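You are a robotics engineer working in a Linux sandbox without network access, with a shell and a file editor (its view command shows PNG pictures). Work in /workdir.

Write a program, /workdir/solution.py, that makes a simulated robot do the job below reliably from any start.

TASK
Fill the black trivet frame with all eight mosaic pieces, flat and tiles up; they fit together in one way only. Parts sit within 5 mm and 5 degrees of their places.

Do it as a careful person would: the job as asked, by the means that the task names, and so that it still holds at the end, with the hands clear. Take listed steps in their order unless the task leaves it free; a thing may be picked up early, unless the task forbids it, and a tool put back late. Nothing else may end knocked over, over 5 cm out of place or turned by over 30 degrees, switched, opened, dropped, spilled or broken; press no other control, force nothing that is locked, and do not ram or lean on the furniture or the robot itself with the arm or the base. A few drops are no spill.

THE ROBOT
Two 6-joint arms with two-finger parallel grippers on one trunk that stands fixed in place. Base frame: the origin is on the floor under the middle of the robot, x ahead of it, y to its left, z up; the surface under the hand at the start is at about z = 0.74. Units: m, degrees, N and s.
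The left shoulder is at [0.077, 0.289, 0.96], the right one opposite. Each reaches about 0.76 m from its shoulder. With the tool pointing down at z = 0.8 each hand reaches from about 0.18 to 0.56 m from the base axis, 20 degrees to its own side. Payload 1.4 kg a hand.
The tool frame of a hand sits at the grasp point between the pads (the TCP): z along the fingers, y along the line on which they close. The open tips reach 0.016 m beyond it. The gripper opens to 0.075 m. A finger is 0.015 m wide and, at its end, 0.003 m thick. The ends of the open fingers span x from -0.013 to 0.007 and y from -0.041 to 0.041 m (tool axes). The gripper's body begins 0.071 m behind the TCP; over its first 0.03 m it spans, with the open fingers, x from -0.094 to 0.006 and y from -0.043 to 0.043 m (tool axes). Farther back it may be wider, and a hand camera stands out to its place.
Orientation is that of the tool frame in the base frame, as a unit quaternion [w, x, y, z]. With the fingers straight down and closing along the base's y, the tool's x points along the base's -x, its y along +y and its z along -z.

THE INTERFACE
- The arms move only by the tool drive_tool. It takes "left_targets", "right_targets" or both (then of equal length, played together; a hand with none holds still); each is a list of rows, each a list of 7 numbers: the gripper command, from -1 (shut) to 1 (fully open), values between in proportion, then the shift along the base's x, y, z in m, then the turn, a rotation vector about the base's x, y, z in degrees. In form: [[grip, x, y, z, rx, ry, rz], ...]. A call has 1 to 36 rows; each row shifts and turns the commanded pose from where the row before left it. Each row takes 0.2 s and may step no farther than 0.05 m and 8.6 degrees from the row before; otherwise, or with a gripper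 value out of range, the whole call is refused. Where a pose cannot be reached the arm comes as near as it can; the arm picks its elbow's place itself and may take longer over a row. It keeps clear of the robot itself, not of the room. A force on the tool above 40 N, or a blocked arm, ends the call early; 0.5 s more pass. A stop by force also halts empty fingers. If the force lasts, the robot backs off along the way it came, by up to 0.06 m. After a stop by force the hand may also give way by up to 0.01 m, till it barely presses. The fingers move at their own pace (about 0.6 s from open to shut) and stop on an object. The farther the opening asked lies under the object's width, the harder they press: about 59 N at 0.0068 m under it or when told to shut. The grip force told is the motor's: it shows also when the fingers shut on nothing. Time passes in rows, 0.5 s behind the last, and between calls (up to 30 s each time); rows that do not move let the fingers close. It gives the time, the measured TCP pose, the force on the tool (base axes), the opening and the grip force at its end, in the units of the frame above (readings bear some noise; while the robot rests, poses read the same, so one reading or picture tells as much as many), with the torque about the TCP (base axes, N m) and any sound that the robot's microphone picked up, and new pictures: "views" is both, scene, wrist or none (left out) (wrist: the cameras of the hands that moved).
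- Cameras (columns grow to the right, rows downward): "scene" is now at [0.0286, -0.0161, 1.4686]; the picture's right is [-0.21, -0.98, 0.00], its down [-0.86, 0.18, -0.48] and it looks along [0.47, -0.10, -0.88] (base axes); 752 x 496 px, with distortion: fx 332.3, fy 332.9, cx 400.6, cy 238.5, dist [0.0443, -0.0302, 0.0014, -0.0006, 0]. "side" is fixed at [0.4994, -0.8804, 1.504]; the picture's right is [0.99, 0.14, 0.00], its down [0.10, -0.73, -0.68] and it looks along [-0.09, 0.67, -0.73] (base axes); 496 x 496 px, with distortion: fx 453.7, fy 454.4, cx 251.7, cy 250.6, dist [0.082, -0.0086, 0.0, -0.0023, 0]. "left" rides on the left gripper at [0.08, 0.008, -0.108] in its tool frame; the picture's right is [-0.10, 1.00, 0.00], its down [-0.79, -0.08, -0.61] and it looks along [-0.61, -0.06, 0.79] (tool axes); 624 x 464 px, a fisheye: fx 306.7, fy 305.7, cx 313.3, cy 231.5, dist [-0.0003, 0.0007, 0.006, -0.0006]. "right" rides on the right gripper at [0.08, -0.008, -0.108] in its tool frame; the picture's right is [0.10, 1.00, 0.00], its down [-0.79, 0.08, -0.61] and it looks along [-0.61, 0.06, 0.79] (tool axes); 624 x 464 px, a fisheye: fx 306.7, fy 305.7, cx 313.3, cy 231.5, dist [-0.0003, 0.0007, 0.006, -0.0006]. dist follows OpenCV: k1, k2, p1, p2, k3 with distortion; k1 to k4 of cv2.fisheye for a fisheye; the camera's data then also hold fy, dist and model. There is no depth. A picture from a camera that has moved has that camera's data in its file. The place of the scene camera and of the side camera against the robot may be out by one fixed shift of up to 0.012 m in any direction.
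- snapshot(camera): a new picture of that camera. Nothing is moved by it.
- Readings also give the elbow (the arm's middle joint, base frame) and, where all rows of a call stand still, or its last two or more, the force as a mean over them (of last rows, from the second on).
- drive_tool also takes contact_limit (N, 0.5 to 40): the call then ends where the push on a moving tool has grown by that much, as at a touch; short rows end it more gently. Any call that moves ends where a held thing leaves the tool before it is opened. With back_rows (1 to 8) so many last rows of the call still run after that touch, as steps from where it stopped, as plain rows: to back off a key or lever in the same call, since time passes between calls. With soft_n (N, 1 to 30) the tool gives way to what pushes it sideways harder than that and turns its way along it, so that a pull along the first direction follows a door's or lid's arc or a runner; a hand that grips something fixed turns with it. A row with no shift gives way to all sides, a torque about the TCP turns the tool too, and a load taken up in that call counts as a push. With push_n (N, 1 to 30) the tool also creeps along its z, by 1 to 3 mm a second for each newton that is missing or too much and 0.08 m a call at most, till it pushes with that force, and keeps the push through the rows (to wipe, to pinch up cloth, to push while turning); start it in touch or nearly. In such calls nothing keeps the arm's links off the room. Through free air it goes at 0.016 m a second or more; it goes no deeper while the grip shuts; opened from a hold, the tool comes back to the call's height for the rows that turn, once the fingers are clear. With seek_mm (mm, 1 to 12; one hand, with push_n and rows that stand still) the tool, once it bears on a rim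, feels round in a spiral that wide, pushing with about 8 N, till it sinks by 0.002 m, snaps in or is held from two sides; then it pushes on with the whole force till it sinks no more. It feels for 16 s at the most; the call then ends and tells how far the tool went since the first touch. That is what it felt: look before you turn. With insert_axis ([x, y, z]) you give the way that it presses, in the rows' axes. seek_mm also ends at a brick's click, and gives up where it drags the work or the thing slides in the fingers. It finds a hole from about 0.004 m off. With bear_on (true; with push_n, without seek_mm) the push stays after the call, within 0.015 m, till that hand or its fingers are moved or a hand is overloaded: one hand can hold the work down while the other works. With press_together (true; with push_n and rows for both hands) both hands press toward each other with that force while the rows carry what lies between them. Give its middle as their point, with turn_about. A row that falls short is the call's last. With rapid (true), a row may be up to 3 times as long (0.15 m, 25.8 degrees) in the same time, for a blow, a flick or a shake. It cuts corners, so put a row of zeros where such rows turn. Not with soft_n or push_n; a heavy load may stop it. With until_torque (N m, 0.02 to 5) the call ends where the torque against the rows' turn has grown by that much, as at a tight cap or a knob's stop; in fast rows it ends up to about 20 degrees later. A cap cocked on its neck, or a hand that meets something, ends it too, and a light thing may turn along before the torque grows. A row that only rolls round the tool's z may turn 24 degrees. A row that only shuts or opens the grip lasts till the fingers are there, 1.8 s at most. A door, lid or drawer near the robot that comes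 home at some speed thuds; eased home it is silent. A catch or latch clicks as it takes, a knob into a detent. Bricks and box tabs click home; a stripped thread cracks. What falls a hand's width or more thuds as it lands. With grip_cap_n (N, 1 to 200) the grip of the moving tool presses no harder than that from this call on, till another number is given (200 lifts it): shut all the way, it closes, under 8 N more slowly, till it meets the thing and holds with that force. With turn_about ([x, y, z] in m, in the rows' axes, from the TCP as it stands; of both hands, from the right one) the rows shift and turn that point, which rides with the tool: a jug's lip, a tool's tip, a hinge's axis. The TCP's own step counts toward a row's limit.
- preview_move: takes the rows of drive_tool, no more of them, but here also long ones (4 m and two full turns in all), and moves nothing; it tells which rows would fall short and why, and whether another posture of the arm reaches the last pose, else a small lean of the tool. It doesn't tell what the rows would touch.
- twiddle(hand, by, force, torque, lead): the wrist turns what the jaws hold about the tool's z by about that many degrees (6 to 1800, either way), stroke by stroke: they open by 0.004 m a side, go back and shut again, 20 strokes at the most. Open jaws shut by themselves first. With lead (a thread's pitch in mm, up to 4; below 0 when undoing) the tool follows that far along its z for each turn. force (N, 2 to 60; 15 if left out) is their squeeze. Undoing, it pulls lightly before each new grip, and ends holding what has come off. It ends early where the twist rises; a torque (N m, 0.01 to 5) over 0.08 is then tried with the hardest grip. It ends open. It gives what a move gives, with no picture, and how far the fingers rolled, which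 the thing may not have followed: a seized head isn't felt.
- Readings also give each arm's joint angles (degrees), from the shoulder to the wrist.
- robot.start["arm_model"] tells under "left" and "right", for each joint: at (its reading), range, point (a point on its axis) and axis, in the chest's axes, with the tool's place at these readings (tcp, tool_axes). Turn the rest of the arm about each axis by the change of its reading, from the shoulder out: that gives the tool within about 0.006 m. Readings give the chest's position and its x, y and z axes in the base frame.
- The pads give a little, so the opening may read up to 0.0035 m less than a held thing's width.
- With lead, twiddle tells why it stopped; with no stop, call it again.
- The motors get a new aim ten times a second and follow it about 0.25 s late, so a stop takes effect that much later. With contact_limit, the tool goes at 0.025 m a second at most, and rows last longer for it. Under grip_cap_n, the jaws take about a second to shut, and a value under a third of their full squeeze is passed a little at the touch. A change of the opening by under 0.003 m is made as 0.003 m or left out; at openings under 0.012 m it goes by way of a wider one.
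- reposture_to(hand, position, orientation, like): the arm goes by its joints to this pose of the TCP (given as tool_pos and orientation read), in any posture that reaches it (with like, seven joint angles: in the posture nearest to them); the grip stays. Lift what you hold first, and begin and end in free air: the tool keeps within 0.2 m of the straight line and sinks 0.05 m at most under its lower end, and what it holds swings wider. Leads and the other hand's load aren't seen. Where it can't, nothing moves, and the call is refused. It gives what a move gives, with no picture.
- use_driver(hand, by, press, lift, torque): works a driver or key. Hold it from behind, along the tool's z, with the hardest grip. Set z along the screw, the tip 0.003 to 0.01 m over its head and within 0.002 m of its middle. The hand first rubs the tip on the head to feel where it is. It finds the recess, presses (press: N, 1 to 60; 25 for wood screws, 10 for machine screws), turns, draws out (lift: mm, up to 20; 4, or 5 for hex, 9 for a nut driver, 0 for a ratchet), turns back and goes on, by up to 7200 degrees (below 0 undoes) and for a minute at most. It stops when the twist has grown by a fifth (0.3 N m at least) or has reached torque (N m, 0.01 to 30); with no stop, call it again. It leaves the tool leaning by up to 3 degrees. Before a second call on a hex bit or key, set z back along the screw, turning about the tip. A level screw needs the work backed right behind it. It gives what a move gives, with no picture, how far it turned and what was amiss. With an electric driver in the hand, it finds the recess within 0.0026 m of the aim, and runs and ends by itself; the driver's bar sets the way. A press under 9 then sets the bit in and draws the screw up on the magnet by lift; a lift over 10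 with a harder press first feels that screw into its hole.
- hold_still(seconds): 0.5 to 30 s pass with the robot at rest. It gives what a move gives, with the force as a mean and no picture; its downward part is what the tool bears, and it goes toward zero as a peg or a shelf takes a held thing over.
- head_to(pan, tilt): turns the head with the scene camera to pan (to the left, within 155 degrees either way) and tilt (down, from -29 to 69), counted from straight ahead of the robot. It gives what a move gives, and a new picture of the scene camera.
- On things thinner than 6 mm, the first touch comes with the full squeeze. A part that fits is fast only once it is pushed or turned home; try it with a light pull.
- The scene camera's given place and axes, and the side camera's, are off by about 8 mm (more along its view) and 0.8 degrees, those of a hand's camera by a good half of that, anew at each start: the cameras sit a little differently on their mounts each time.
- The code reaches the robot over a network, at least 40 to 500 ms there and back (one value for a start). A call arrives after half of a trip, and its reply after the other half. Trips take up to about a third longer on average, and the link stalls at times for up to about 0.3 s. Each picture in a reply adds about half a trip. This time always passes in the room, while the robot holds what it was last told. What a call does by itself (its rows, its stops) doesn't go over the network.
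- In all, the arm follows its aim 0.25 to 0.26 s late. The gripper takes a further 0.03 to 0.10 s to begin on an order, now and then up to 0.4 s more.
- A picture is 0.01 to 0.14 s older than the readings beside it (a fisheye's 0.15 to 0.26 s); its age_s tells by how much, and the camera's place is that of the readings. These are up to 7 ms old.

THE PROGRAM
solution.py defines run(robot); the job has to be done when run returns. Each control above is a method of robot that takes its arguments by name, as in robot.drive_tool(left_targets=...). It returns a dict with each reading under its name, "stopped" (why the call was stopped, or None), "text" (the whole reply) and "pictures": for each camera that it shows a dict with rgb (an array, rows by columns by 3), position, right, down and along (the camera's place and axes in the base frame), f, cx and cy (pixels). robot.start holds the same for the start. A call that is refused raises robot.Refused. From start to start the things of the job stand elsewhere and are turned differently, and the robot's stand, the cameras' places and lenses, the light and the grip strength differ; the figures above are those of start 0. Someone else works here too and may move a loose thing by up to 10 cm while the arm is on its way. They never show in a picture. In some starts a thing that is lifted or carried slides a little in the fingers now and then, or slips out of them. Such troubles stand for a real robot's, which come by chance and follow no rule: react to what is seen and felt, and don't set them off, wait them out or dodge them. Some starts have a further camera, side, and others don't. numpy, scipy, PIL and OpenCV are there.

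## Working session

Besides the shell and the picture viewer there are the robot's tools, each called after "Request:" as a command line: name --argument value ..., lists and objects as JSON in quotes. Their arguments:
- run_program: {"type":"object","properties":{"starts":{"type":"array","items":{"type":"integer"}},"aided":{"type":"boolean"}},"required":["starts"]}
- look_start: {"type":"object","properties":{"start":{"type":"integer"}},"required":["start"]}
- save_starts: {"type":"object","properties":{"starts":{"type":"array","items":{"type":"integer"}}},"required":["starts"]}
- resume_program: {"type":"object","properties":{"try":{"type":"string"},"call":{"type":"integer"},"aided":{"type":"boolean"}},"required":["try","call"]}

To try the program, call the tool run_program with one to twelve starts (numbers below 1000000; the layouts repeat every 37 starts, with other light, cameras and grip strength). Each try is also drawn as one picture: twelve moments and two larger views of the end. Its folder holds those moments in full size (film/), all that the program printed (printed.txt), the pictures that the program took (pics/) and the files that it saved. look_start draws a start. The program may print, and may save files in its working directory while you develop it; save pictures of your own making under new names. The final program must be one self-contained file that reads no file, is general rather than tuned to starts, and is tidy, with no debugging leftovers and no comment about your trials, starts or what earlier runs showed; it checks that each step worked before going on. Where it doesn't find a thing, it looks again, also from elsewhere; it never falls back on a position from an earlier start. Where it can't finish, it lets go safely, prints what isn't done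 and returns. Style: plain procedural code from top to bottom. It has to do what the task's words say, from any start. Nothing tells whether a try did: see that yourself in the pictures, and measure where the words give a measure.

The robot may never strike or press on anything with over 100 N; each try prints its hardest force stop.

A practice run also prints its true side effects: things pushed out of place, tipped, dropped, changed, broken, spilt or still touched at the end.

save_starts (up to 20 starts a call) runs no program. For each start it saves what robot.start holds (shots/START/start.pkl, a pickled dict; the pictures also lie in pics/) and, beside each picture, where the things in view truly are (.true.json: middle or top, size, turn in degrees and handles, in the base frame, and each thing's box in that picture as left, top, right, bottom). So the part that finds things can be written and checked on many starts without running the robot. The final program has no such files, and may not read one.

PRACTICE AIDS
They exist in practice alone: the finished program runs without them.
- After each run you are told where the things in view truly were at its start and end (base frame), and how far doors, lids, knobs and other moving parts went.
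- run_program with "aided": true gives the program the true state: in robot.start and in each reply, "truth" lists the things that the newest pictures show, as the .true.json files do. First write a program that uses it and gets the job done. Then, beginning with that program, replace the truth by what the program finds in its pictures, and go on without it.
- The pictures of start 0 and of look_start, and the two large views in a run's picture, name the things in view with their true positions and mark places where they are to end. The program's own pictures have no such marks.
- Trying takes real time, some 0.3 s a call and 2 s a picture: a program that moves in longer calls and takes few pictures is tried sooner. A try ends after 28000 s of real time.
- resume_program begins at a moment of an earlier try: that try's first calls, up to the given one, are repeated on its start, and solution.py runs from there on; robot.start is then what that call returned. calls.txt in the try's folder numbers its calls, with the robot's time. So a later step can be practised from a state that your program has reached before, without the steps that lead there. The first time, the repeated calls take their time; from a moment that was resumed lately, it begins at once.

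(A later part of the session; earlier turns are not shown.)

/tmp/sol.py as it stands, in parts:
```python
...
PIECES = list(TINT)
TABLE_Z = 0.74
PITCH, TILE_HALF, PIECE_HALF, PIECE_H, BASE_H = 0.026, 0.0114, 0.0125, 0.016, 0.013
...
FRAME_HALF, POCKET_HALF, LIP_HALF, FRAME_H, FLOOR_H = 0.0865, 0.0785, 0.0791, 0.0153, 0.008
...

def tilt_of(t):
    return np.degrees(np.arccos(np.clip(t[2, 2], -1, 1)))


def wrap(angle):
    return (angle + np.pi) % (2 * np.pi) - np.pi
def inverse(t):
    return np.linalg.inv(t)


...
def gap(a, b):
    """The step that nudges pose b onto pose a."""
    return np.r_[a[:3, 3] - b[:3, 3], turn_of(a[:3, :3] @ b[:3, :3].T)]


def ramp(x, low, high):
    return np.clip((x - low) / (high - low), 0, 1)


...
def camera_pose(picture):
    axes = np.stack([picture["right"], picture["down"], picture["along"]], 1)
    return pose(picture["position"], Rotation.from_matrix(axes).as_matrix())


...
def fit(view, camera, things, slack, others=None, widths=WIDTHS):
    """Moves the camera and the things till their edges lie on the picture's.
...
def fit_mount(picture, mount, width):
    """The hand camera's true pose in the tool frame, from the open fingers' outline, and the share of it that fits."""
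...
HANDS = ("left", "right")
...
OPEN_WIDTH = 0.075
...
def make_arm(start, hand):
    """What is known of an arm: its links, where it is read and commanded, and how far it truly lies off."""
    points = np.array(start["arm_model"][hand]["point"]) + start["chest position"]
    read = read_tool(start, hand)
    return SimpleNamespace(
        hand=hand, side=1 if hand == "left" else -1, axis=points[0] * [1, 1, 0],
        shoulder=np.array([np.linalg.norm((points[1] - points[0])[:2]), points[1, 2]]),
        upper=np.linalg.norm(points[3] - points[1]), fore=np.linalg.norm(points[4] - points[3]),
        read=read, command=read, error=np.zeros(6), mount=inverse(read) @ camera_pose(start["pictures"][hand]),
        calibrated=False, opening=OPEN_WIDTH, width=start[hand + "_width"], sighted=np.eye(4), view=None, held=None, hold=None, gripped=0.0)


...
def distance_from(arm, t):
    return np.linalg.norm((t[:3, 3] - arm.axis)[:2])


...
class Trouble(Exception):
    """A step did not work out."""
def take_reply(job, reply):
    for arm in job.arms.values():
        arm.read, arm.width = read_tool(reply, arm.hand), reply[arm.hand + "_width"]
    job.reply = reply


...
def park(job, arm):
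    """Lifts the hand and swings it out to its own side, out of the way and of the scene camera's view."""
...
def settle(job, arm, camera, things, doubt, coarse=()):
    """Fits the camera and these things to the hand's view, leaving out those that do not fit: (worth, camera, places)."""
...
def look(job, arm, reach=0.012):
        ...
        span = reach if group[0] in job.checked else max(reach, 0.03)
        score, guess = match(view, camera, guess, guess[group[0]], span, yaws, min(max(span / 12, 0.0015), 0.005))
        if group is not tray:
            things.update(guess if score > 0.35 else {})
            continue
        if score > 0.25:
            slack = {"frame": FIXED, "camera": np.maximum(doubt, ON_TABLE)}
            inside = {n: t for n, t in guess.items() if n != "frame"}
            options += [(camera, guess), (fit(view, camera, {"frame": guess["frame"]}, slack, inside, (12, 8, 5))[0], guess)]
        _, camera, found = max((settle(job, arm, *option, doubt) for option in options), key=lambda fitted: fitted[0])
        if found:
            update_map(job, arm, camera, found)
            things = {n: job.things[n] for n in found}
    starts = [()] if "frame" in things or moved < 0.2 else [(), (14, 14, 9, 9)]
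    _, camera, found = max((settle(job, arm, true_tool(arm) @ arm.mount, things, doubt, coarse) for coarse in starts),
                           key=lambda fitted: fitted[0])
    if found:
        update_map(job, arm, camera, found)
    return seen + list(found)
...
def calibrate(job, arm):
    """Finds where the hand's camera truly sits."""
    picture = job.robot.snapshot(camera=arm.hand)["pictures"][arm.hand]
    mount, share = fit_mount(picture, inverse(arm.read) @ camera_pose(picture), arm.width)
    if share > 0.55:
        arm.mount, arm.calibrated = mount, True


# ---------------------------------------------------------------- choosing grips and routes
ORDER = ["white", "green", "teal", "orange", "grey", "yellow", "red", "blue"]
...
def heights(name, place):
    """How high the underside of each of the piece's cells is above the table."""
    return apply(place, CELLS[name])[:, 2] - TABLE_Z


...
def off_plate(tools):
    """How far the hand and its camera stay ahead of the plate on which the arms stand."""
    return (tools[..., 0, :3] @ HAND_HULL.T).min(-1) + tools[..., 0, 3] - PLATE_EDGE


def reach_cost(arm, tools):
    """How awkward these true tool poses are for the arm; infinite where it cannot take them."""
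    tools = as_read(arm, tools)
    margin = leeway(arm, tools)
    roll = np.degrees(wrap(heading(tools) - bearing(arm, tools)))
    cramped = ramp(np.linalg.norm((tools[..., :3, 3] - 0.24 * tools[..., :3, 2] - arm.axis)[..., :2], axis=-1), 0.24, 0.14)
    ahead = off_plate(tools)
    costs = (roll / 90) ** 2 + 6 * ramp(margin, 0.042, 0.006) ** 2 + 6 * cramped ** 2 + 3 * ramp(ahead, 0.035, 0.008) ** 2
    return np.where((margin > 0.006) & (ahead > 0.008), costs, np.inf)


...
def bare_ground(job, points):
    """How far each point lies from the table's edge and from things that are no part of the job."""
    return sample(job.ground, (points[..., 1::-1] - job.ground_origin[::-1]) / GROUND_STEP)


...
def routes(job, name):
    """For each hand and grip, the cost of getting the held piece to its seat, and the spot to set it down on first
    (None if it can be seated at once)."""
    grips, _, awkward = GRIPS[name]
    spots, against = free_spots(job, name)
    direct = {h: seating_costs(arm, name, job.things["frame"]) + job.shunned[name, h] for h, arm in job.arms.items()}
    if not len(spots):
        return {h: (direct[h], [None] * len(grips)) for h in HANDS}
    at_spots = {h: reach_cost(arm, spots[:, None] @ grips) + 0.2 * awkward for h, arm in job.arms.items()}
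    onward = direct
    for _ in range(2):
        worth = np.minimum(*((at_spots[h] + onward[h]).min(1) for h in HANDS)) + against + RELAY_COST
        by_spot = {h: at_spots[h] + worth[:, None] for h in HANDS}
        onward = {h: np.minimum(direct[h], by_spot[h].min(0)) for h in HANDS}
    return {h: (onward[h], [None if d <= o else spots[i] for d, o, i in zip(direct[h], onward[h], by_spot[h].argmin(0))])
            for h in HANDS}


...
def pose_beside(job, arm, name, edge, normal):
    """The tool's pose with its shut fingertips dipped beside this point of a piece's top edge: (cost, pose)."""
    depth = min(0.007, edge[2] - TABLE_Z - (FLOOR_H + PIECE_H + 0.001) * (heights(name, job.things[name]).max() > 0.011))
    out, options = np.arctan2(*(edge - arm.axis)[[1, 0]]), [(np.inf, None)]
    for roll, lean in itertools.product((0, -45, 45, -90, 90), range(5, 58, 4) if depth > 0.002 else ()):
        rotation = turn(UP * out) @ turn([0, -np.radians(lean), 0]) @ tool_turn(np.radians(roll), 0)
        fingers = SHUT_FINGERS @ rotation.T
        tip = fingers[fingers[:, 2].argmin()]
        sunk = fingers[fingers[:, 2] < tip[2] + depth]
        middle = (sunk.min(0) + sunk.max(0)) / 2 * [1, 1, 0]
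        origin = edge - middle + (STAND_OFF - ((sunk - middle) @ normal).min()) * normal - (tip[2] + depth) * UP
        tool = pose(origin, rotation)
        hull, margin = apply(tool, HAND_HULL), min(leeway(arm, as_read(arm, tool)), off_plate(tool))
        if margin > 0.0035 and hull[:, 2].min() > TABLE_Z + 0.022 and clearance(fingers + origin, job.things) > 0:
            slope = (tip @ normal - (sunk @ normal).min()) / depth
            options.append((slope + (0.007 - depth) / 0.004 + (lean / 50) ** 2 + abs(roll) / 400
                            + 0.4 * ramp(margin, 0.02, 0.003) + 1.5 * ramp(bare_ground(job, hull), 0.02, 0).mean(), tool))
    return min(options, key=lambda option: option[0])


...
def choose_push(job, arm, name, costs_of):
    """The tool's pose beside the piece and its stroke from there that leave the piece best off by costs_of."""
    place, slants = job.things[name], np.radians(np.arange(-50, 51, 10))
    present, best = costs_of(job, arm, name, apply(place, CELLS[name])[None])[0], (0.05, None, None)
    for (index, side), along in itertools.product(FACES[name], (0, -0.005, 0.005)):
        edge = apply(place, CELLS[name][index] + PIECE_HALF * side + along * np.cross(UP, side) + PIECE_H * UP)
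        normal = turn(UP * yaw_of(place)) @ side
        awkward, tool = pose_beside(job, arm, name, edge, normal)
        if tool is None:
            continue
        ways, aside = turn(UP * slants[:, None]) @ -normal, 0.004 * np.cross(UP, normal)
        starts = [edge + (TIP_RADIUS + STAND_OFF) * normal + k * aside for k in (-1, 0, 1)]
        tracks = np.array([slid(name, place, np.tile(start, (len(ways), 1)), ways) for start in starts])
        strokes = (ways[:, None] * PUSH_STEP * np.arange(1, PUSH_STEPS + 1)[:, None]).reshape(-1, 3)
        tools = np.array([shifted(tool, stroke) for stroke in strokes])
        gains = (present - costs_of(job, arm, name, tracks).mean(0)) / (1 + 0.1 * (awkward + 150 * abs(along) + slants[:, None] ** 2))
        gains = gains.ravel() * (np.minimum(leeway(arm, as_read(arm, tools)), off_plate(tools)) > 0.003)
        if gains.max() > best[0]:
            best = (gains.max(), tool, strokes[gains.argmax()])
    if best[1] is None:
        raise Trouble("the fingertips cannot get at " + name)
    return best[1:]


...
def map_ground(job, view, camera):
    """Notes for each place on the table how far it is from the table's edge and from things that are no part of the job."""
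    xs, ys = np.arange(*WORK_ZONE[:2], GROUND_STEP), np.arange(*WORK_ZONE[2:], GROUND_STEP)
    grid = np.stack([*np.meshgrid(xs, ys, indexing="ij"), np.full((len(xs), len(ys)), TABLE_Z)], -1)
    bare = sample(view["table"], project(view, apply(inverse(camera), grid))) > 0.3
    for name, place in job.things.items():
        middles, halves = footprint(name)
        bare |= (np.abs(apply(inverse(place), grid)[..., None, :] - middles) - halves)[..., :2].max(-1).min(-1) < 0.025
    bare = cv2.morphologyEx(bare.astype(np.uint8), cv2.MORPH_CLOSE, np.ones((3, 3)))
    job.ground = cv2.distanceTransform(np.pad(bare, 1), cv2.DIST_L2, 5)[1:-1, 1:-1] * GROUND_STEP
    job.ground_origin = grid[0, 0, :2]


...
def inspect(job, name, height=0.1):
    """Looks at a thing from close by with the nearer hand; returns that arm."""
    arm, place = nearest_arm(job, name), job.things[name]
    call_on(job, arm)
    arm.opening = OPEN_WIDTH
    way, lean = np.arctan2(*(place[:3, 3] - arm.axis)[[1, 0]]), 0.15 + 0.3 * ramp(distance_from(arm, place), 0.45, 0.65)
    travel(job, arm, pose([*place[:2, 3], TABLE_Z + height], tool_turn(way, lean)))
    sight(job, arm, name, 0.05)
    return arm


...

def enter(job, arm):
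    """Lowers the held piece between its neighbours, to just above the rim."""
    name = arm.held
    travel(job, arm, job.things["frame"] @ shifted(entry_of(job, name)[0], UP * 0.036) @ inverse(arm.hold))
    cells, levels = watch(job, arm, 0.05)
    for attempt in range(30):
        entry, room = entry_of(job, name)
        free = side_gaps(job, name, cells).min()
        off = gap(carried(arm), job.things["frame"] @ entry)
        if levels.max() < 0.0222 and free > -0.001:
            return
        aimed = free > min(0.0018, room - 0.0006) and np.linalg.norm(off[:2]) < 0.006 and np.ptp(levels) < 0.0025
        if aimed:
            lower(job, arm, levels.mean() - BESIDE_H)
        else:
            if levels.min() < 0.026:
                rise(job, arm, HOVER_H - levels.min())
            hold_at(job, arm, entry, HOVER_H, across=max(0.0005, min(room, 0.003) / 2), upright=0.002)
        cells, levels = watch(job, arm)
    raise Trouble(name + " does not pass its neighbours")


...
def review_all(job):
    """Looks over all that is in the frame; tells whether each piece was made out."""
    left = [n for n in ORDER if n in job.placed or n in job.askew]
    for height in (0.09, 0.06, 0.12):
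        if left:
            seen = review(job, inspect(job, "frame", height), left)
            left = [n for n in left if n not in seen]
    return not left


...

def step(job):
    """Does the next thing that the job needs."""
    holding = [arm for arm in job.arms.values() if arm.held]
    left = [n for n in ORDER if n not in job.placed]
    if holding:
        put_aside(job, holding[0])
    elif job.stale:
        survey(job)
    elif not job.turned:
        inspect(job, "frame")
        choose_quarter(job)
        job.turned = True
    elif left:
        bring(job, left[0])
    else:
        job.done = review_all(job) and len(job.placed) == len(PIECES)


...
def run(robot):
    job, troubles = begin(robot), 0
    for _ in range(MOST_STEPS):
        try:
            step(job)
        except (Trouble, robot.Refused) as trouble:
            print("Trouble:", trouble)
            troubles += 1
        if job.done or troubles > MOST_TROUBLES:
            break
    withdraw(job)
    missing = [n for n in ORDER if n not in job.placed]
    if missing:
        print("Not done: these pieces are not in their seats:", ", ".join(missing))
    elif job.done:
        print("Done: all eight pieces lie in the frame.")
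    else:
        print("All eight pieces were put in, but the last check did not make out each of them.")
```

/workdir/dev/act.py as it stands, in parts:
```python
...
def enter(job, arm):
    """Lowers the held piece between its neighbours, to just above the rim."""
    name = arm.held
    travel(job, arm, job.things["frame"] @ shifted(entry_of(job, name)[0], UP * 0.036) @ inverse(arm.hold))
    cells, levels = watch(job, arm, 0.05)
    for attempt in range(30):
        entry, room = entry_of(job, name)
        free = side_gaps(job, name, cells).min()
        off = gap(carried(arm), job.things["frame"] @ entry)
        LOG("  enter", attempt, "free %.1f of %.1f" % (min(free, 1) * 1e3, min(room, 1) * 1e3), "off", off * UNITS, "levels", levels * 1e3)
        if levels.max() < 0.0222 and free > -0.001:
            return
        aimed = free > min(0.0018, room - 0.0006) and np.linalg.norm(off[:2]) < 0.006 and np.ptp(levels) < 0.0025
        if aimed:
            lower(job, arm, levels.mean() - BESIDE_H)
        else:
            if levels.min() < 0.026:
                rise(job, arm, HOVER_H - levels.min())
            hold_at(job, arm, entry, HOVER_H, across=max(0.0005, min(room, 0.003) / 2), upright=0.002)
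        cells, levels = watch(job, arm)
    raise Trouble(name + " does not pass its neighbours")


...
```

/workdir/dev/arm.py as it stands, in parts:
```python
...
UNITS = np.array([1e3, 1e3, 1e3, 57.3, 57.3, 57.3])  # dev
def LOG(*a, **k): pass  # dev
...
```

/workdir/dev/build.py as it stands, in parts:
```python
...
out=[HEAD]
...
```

View /tmp/m.jpg

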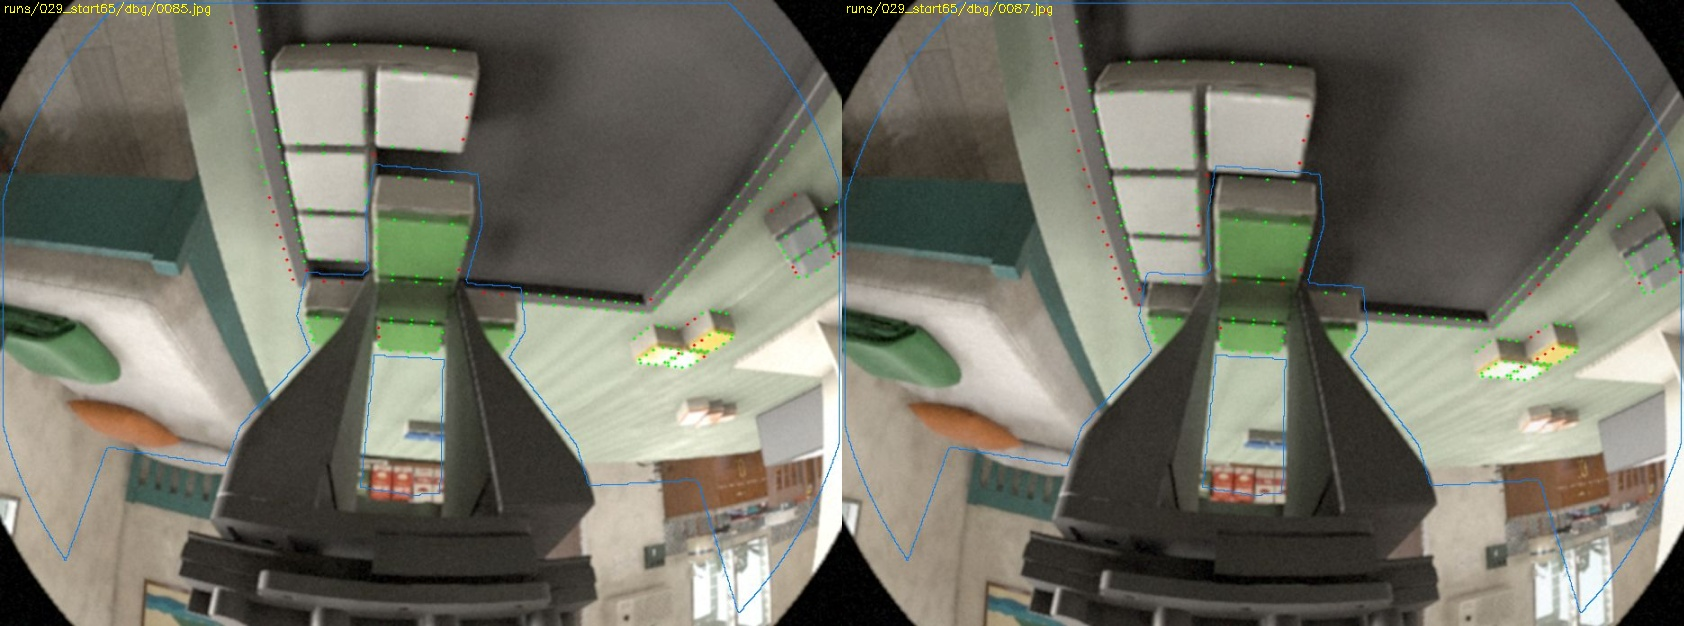

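```bash
cd /workdir/dev && mkdir -p old/pre_tidy && cp vis.py arm.py plan.py act.py old/pre_tidy/ && python - <<'E'
import re
def edit(f,pairs):
    s=open(f).read()
    for a,b in pairs:
        assert s.count(a)>=1,(f,a)
        s=s.replace(a,b)
    open(f,'w').write(s)
edit('vis.py',[('''def tilt_of(t):
    return np.degrees(np.arccos(np.clip(t[2, 2], -1, 1)))


''','')])
for f in('arm.py','plan.py','act.py'):
    s=open(f).read(); s=re.sub(r'\boutward\(arm','radial(arm',s); open(f,'w').write(s)
edit('arm.py',[
('''        calibrated=False, opening=OPEN_WIDTH, width=start[hand + "_width"], sighted=np.eye(4), view=None, held=None, hold=None, gripped=0.0)''',
'''        opening=OPEN_WIDTH, width=start[hand + "_width"], sighted=np.eye(4), view=None,
        held=None, hold=None, gripped=0.0)'''),
('''    """Finds where the hand's camera truly sits."""
    picture = job.robot.snapshot(camera=arm.hand)["pictures"][arm.hand]
    mount, share = fit_mount(picture, inverse(arm.read) @ camera_pose(picture), arm.width)
    LOG("mount", arm.hand, gap(mount, arm.mount) * UNITS, "%.2f" % share)
    if share > 0.55:
        arm.mount, arm.calibrated = mount, True
''','''    """Finds where the hand's camera truly sits; tries against another background if the fingers show poorly."""
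    best = 0.5
    for _ in range(2):
        picture = job.robot.snapshot(camera=arm.hand)["pictures"][arm.hand]
        mount, share = fit_mount(picture, inverse(arm.read) @ camera_pose(picture), arm.width)
        LOG("mount", arm.hand, gap(mount, arm.mount) * UNITS, "%.2f" % share)
        if share > best:
            best, arm.mount = share, mount
        if best > 0.7:
            return
        park(job, arm)
'''),
('''            options += [(camera, guess), (fit(view, camera, {"frame": guess["frame"]}, slack, inside, (12, 8, 5))[0], guess)]
        _, camera, found = max((settle(job, arm, *option, doubt) for option in options), key=lambda fitted: fitted[0])
''','''            by_frame = fit(view, camera, {"frame": guess["frame"]}, slack, inside, (12, 8, 5))[0]
            options += [(camera, guess), (by_frame, guess)]
        _, camera, found = max((settle(job, arm, *option, doubt) for option in options), key=lambda fitted: fitted[0])
'''),
("    job.reply = reply\n","    job.reply = reply  # dev\n"),
])
edit('plan.py',[
('''    cramped = ramp(np.linalg.norm((tools[..., :3, 3] - 0.24 * tools[..., :3, 2] - arm.axis)[..., :2], axis=-1), 0.24, 0.14)
    ahead = off_plate(tools)
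    costs = (roll / 90) ** 2 + 6 * ramp(margin, 0.042, 0.006) ** 2 + 6 * cramped ** 2 + 3 * ramp(ahead, 0.035, 0.008) ** 2
''','''    wrist = tools[..., :3, 3] - 0.24 * tools[..., :3, 2] - arm.axis
    cramped, ahead = ramp(np.linalg.norm(wrist[..., :2], axis=-1), 0.24, 0.14), off_plate(tools)
    costs = ((roll / 90) ** 2 + 6 * ramp(margin, 0.042, 0.006) ** 2 + 6 * cramped ** 2
             + 3 * ramp(ahead, 0.035, 0.008) ** 2)
'''),
('''    return {h: (onward[h], [None if d <= o else spots[i] for d, o, i in zip(direct[h], onward[h], by_spot[h].argmin(0))])
            for h in HANDS}
''','''    via = {h: [None if d <= o else spots[i] for d, o, i in zip(direct[h], onward[h], by_spot[h].argmin(0))]
           for h in HANDS}
    return {h: (onward[h], via[h]) for h in HANDS}
'''),
('''    depth = min(0.007, edge[2] - TABLE_Z - (FLOOR_H + PIECE_H + 0.001) * (heights(name, job.things[name]).max() > 0.011))
''','''    perched = heights(name, job.things[name]).max() > 0.011
    depth = min(0.007, edge[2] - TABLE_Z - perched * (FLOOR_H + PIECE_H + 0.001))
'''),
('''            options.append((slope + (0.007 - depth) / 0.004 + (lean / 50) ** 2 + abs(roll) / 400
                            + 0.4 * ramp(margin, 0.02, 0.003) + 1.5 * ramp(bare_ground(job, hull), 0.02, 0).mean(), tool))
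''','''            cost = (slope + (0.007 - depth) / 0.004 + (lean / 50) ** 2 + abs(roll) / 400
                    + 0.4 * ramp(margin, 0.02, 0.003) + 1.5 * ramp(bare_ground(job, hull), 0.02, 0).mean())
            options.append((cost, tool))
'''),
('''        gains = (present - costs_of(job, arm, name, tracks).mean(0)) / (1 + 0.1 * (awkward + 150 * abs(along) + slants[:, None] ** 2))
''','''        doubt = 0.1 * (awkward + 150 * abs(along) + slants[:, None] ** 2)
        gains = (present - costs_of(job, arm, name, tracks).mean(0)) / (1 + doubt)
'''),
])
edit('act.py',[
('''    """Notes for each place on the table how far it is from the table's edge and from things that are no part of the job."""''',
 '''    """Notes for each place on the table how far it is from the edge and from things that are no part of the job."""'''),
('''    way, lean = np.arctan2(*(place[:3, 3] - arm.axis)[[1, 0]]), 0.15 + 0.3 * ramp(distance_from(arm, place), 0.45, 0.65)
''','''    way = np.arctan2(*(place[:3, 3] - arm.axis)[[1, 0]])
    lean = 0.15 + 0.3 * ramp(distance_from(arm, place), 0.45, 0.65)
'''),
('def enter(job, arm):','def pass_neighbours(job, arm):'),('    enter(job, arm)\n','    pass_neighbours(job, arm)\n'),
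('''    for attempt in range(30):
        entry''','''    for _ in range(30):
        entry'''),('LOG("  enter", attempt, ','LOG("  enter", '),
('''    """Looks over all that is in the frame; tells whether each piece was made out."""''','''    """Looks over all that is in the frame; returns the pieces that were not made out."""'''),
('''    return not left
''','''    return left
'''),
('''def step(job):
''','''def last_check(job):
    """Looks over the filled frame; a piece that is not made out in it is to be sought anew."""
    unseen = review_all(job)
    job.placed = [n for n in job.placed if n not in unseen]
    job.done = len(job.placed) == len(PIECES)
    if unseen:
        job.stale = True
        raise Trouble("not made out in the frame: " + ", ".join(unseen))


def advance(job):
'''),
('''        job.done = review_all(job) and len(job.placed) == len(PIECES)
''','''        last_check(job)
'''),('            step(job)\n','            advance(job)\n'),
('''    missing = [n for n in ORDER if n not in job.placed]
    if missing:
        print("Not done: these pieces are not in their seats:", ", ".join(missing))
    elif job.done:
        print("Done: all eight pieces lie in the frame.")
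    else:
        print("All eight pieces were put in, but the last check did not make out each of them.")''',
'''    missing = [n for n in ORDER if n not in job.placed]
    if job.done:
        print("Done: all eight pieces lie in the frame.")
    elif missing:
        print("Not done: these pieces are not in their seats:", ", ".join(missing))
    else:
        print("Not done: the last check of the filled frame.")'''),
])
E
python build.py /tmp/sol.py; awk 'length>120{print NR": "$0}' /tmp/sol.py; grep -n "^[A-Z_, ]* = " /tmp/sol.py | cut -c1-150
```

```text
1563 lines; long: [701]
701:     """Fits the camera and these things to the hand's view, leaving out those that do not fit: (worth, camera, places)."""
17:TILING = ["red    red    red    grey   grey   grey",
23:TINT = {"red": (0.89, -0.11), "yellow": (0.17, -0.96), "orange": (0.49, -0.73), "blue": (-0.49, 0.45),
25:TABLE_TINT = np.array([-0.08, -0.11])
26:PIECES = list(TINT)
27:TABLE_Z = 0.74
28:PITCH, TILE_HALF, PIECE_HALF, PIECE_H, BASE_H = 0.026, 0.0114, 0.0125, 0.016, 0.013
29:FOOT_HALF, FOOT_H = 0.0122, 0.0012
30:FRAME_HALF, POCKET_HALF, LIP_HALF, FRAME_H, FLOOR_H = 0.0865, 0.0785, 0.0791, 0.0153, 0.008
31:TILE_TOP, OUTLINE, BRINK, INNER, FOOT, LESSER, DARK = range(7)
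32:WIDTHS = (5, 3, 2, 1.2, 0.7)
33:AXES = np.array([[1.0, 0, 0], [0, 1, 0], [-1, 0, 0], [0, -1, 0]])
34:UP = np.array([0.0, 0, 1])
36:SOLVED = {n: np.array([[(2.5 - r) * PITCH, (2.5 - c) * PITCH, 0.0] for r, row in enumerate(TILING)
38:HOME = {n: (c.min(0) + c.max(0)) / 2 for n, c in SOLVED.items()}
39:CELLS = {n: SOLVED[n] - HOME[n] for n in PIECES}
362:PIECE_EDGES = {n: piece_edges(n) for n in PIECES}
384:FINGER_TIP = np.array([0.0056, 0.0026, 0.0161])
385:FINGER_OUTSIDE = np.array([[0.0056, 0.0033, 0.0152], [0.0056, 0.0081, -0.0114], [0.0056, 0.0234, -0.0476],
387:FINGER_INSIDE = np.array([[-0.0086, 0.0004, 0.0132], [-0.0236, 0.0008, -0.0039], [-0.0531, 0.0027, -0.0369]])
388:PALM = np.array([[0.0056, -0.065, -0.06], [0.0056, 0, -0.06], [0.0056, 0.065, -0.06], [0.0056, 0.07, -0.16],
428:HANDS = ("left", "right")
429:WRIST_IN_TOOL = np.array([-0.044, 0.0, -0.1663])
430:WRIST_LINK = 0.074
431:DOWN = np.diag([-1.0, 1.0, -1.0])
432:OPEN_WIDTH = 0.075
433:TIP = np.array([0.0056, 0.0, 0.016])
434:CARRY_HEIGHT = 0.042
435:SWING_RADIUS = 0.43
436:TRIM = np.array([0.003, 0.003, 0.003, 0.01, 0.01, 0.01])
665:ON_TABLE = np.array([0.02, 0.02, 1e-5, 1e-4, 1e-4, 0.2])
666:IN_POCKET = np.array([0.0015, 0.0015, 1e-5, 1e-4, 1e-4, 0.03])
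667:ANYHOW = np.array([0.02, 0.02, 0.01, 0.1, 0.1, 0.2])
668:FIXED = np.full(6, 1e-6)
786:ORDER = ["white", "green", "teal", "orange", "grey", "yellow", "red", "blue"]
787:GRIP_DEPTH = 0.007
788:LEANS = np.radians([5, 15, 22, 28, 34, 40])
789:FINGER = np.array([[x, y * thick, z] for z, back, thick in ((0.016, -0.0034, 0.0033), (0.008, -0.011, 0.0046),
792:SHUT_FINGERS = np.array([[x, y * (0.0026 + 0.19 * up), 0.016 - up] for up in np.arange(0, 0.025, 0.002)
794:HAND_HULL = np.array([[x, y, -0.071] for x in (-0.094, 0.006) for y in (-0.043, 0.043)]
796:PLATE_EDGE = 0.16
797:GROUND_STEP = 0.005
798:PUSH_STEP, PUSH_STEPS, TIP_RADIUS, STAND_OFF, FRICTION_ANGLE = 0.002, 45, 0.004, 0.003, 0.45
799:RELAY_COST = 2.5
855:GRIPS = {n: grips_of(n) for n in PIECES}
856:FACES = {n: [(i, side) for i, cell in enumerate(CELLS[n]) for side in AXES if not has_cell(n, cell + PITCH * side)]
1072:WORK_ZONE = (0.16, 0.86, -0.78, 0.56)
1317:HOVER_H, BESIDE_H = 0.030, 0.019
1468:MOST_STEPS, MOST_TROUBLES = 90, 25
```

```bash
cd /workdir && wc -l dev/*.py && awk 'length>120{print FILENAME": "FNR}' dev/vis.py dev/arm.py dev/plan.py dev/act.py
```

```text
   506 dev/act.py
   372 dev/arm.py
    29 dev/build.py
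    80 dev/cal.py
    26 dev/cam.py
    42 dev/col.py
    50 dev/data.py
    12 dev/dbg.py
    37 dev/ev.py
    30 dev/ex.py
    21 dev/grip.py
    67 dev/he.py
    39 dev/hook.py
    13 dev/mont.py
    18 dev/orders.py
   288 dev/plan.py
    12 dev/shim.py
    25 dev/t10.py
    11 dev/t11.py
    29 dev/t12.py
    12 dev/t13.py
    15 dev/t14.py
     8 dev/t15.py
    17 dev/t16.py
    10 dev/t17.py
    12 dev/t18.py
    17 dev/t19.py
    22 dev/t20.py
    10 dev/t21.py
    16 dev/t22.py
    23 dev/t23.py
    22 dev/t24.py
     8 dev/t25.py
    40 dev/t26.py
    18 dev/t9.py
    18 dev/tr.py
   415 dev/vis.py
  2390 total
dev/arm.py: 281
dev/plan.py: 194
dev/act.py: 306
dev/act.py: 329
dev/act.py: 353
```

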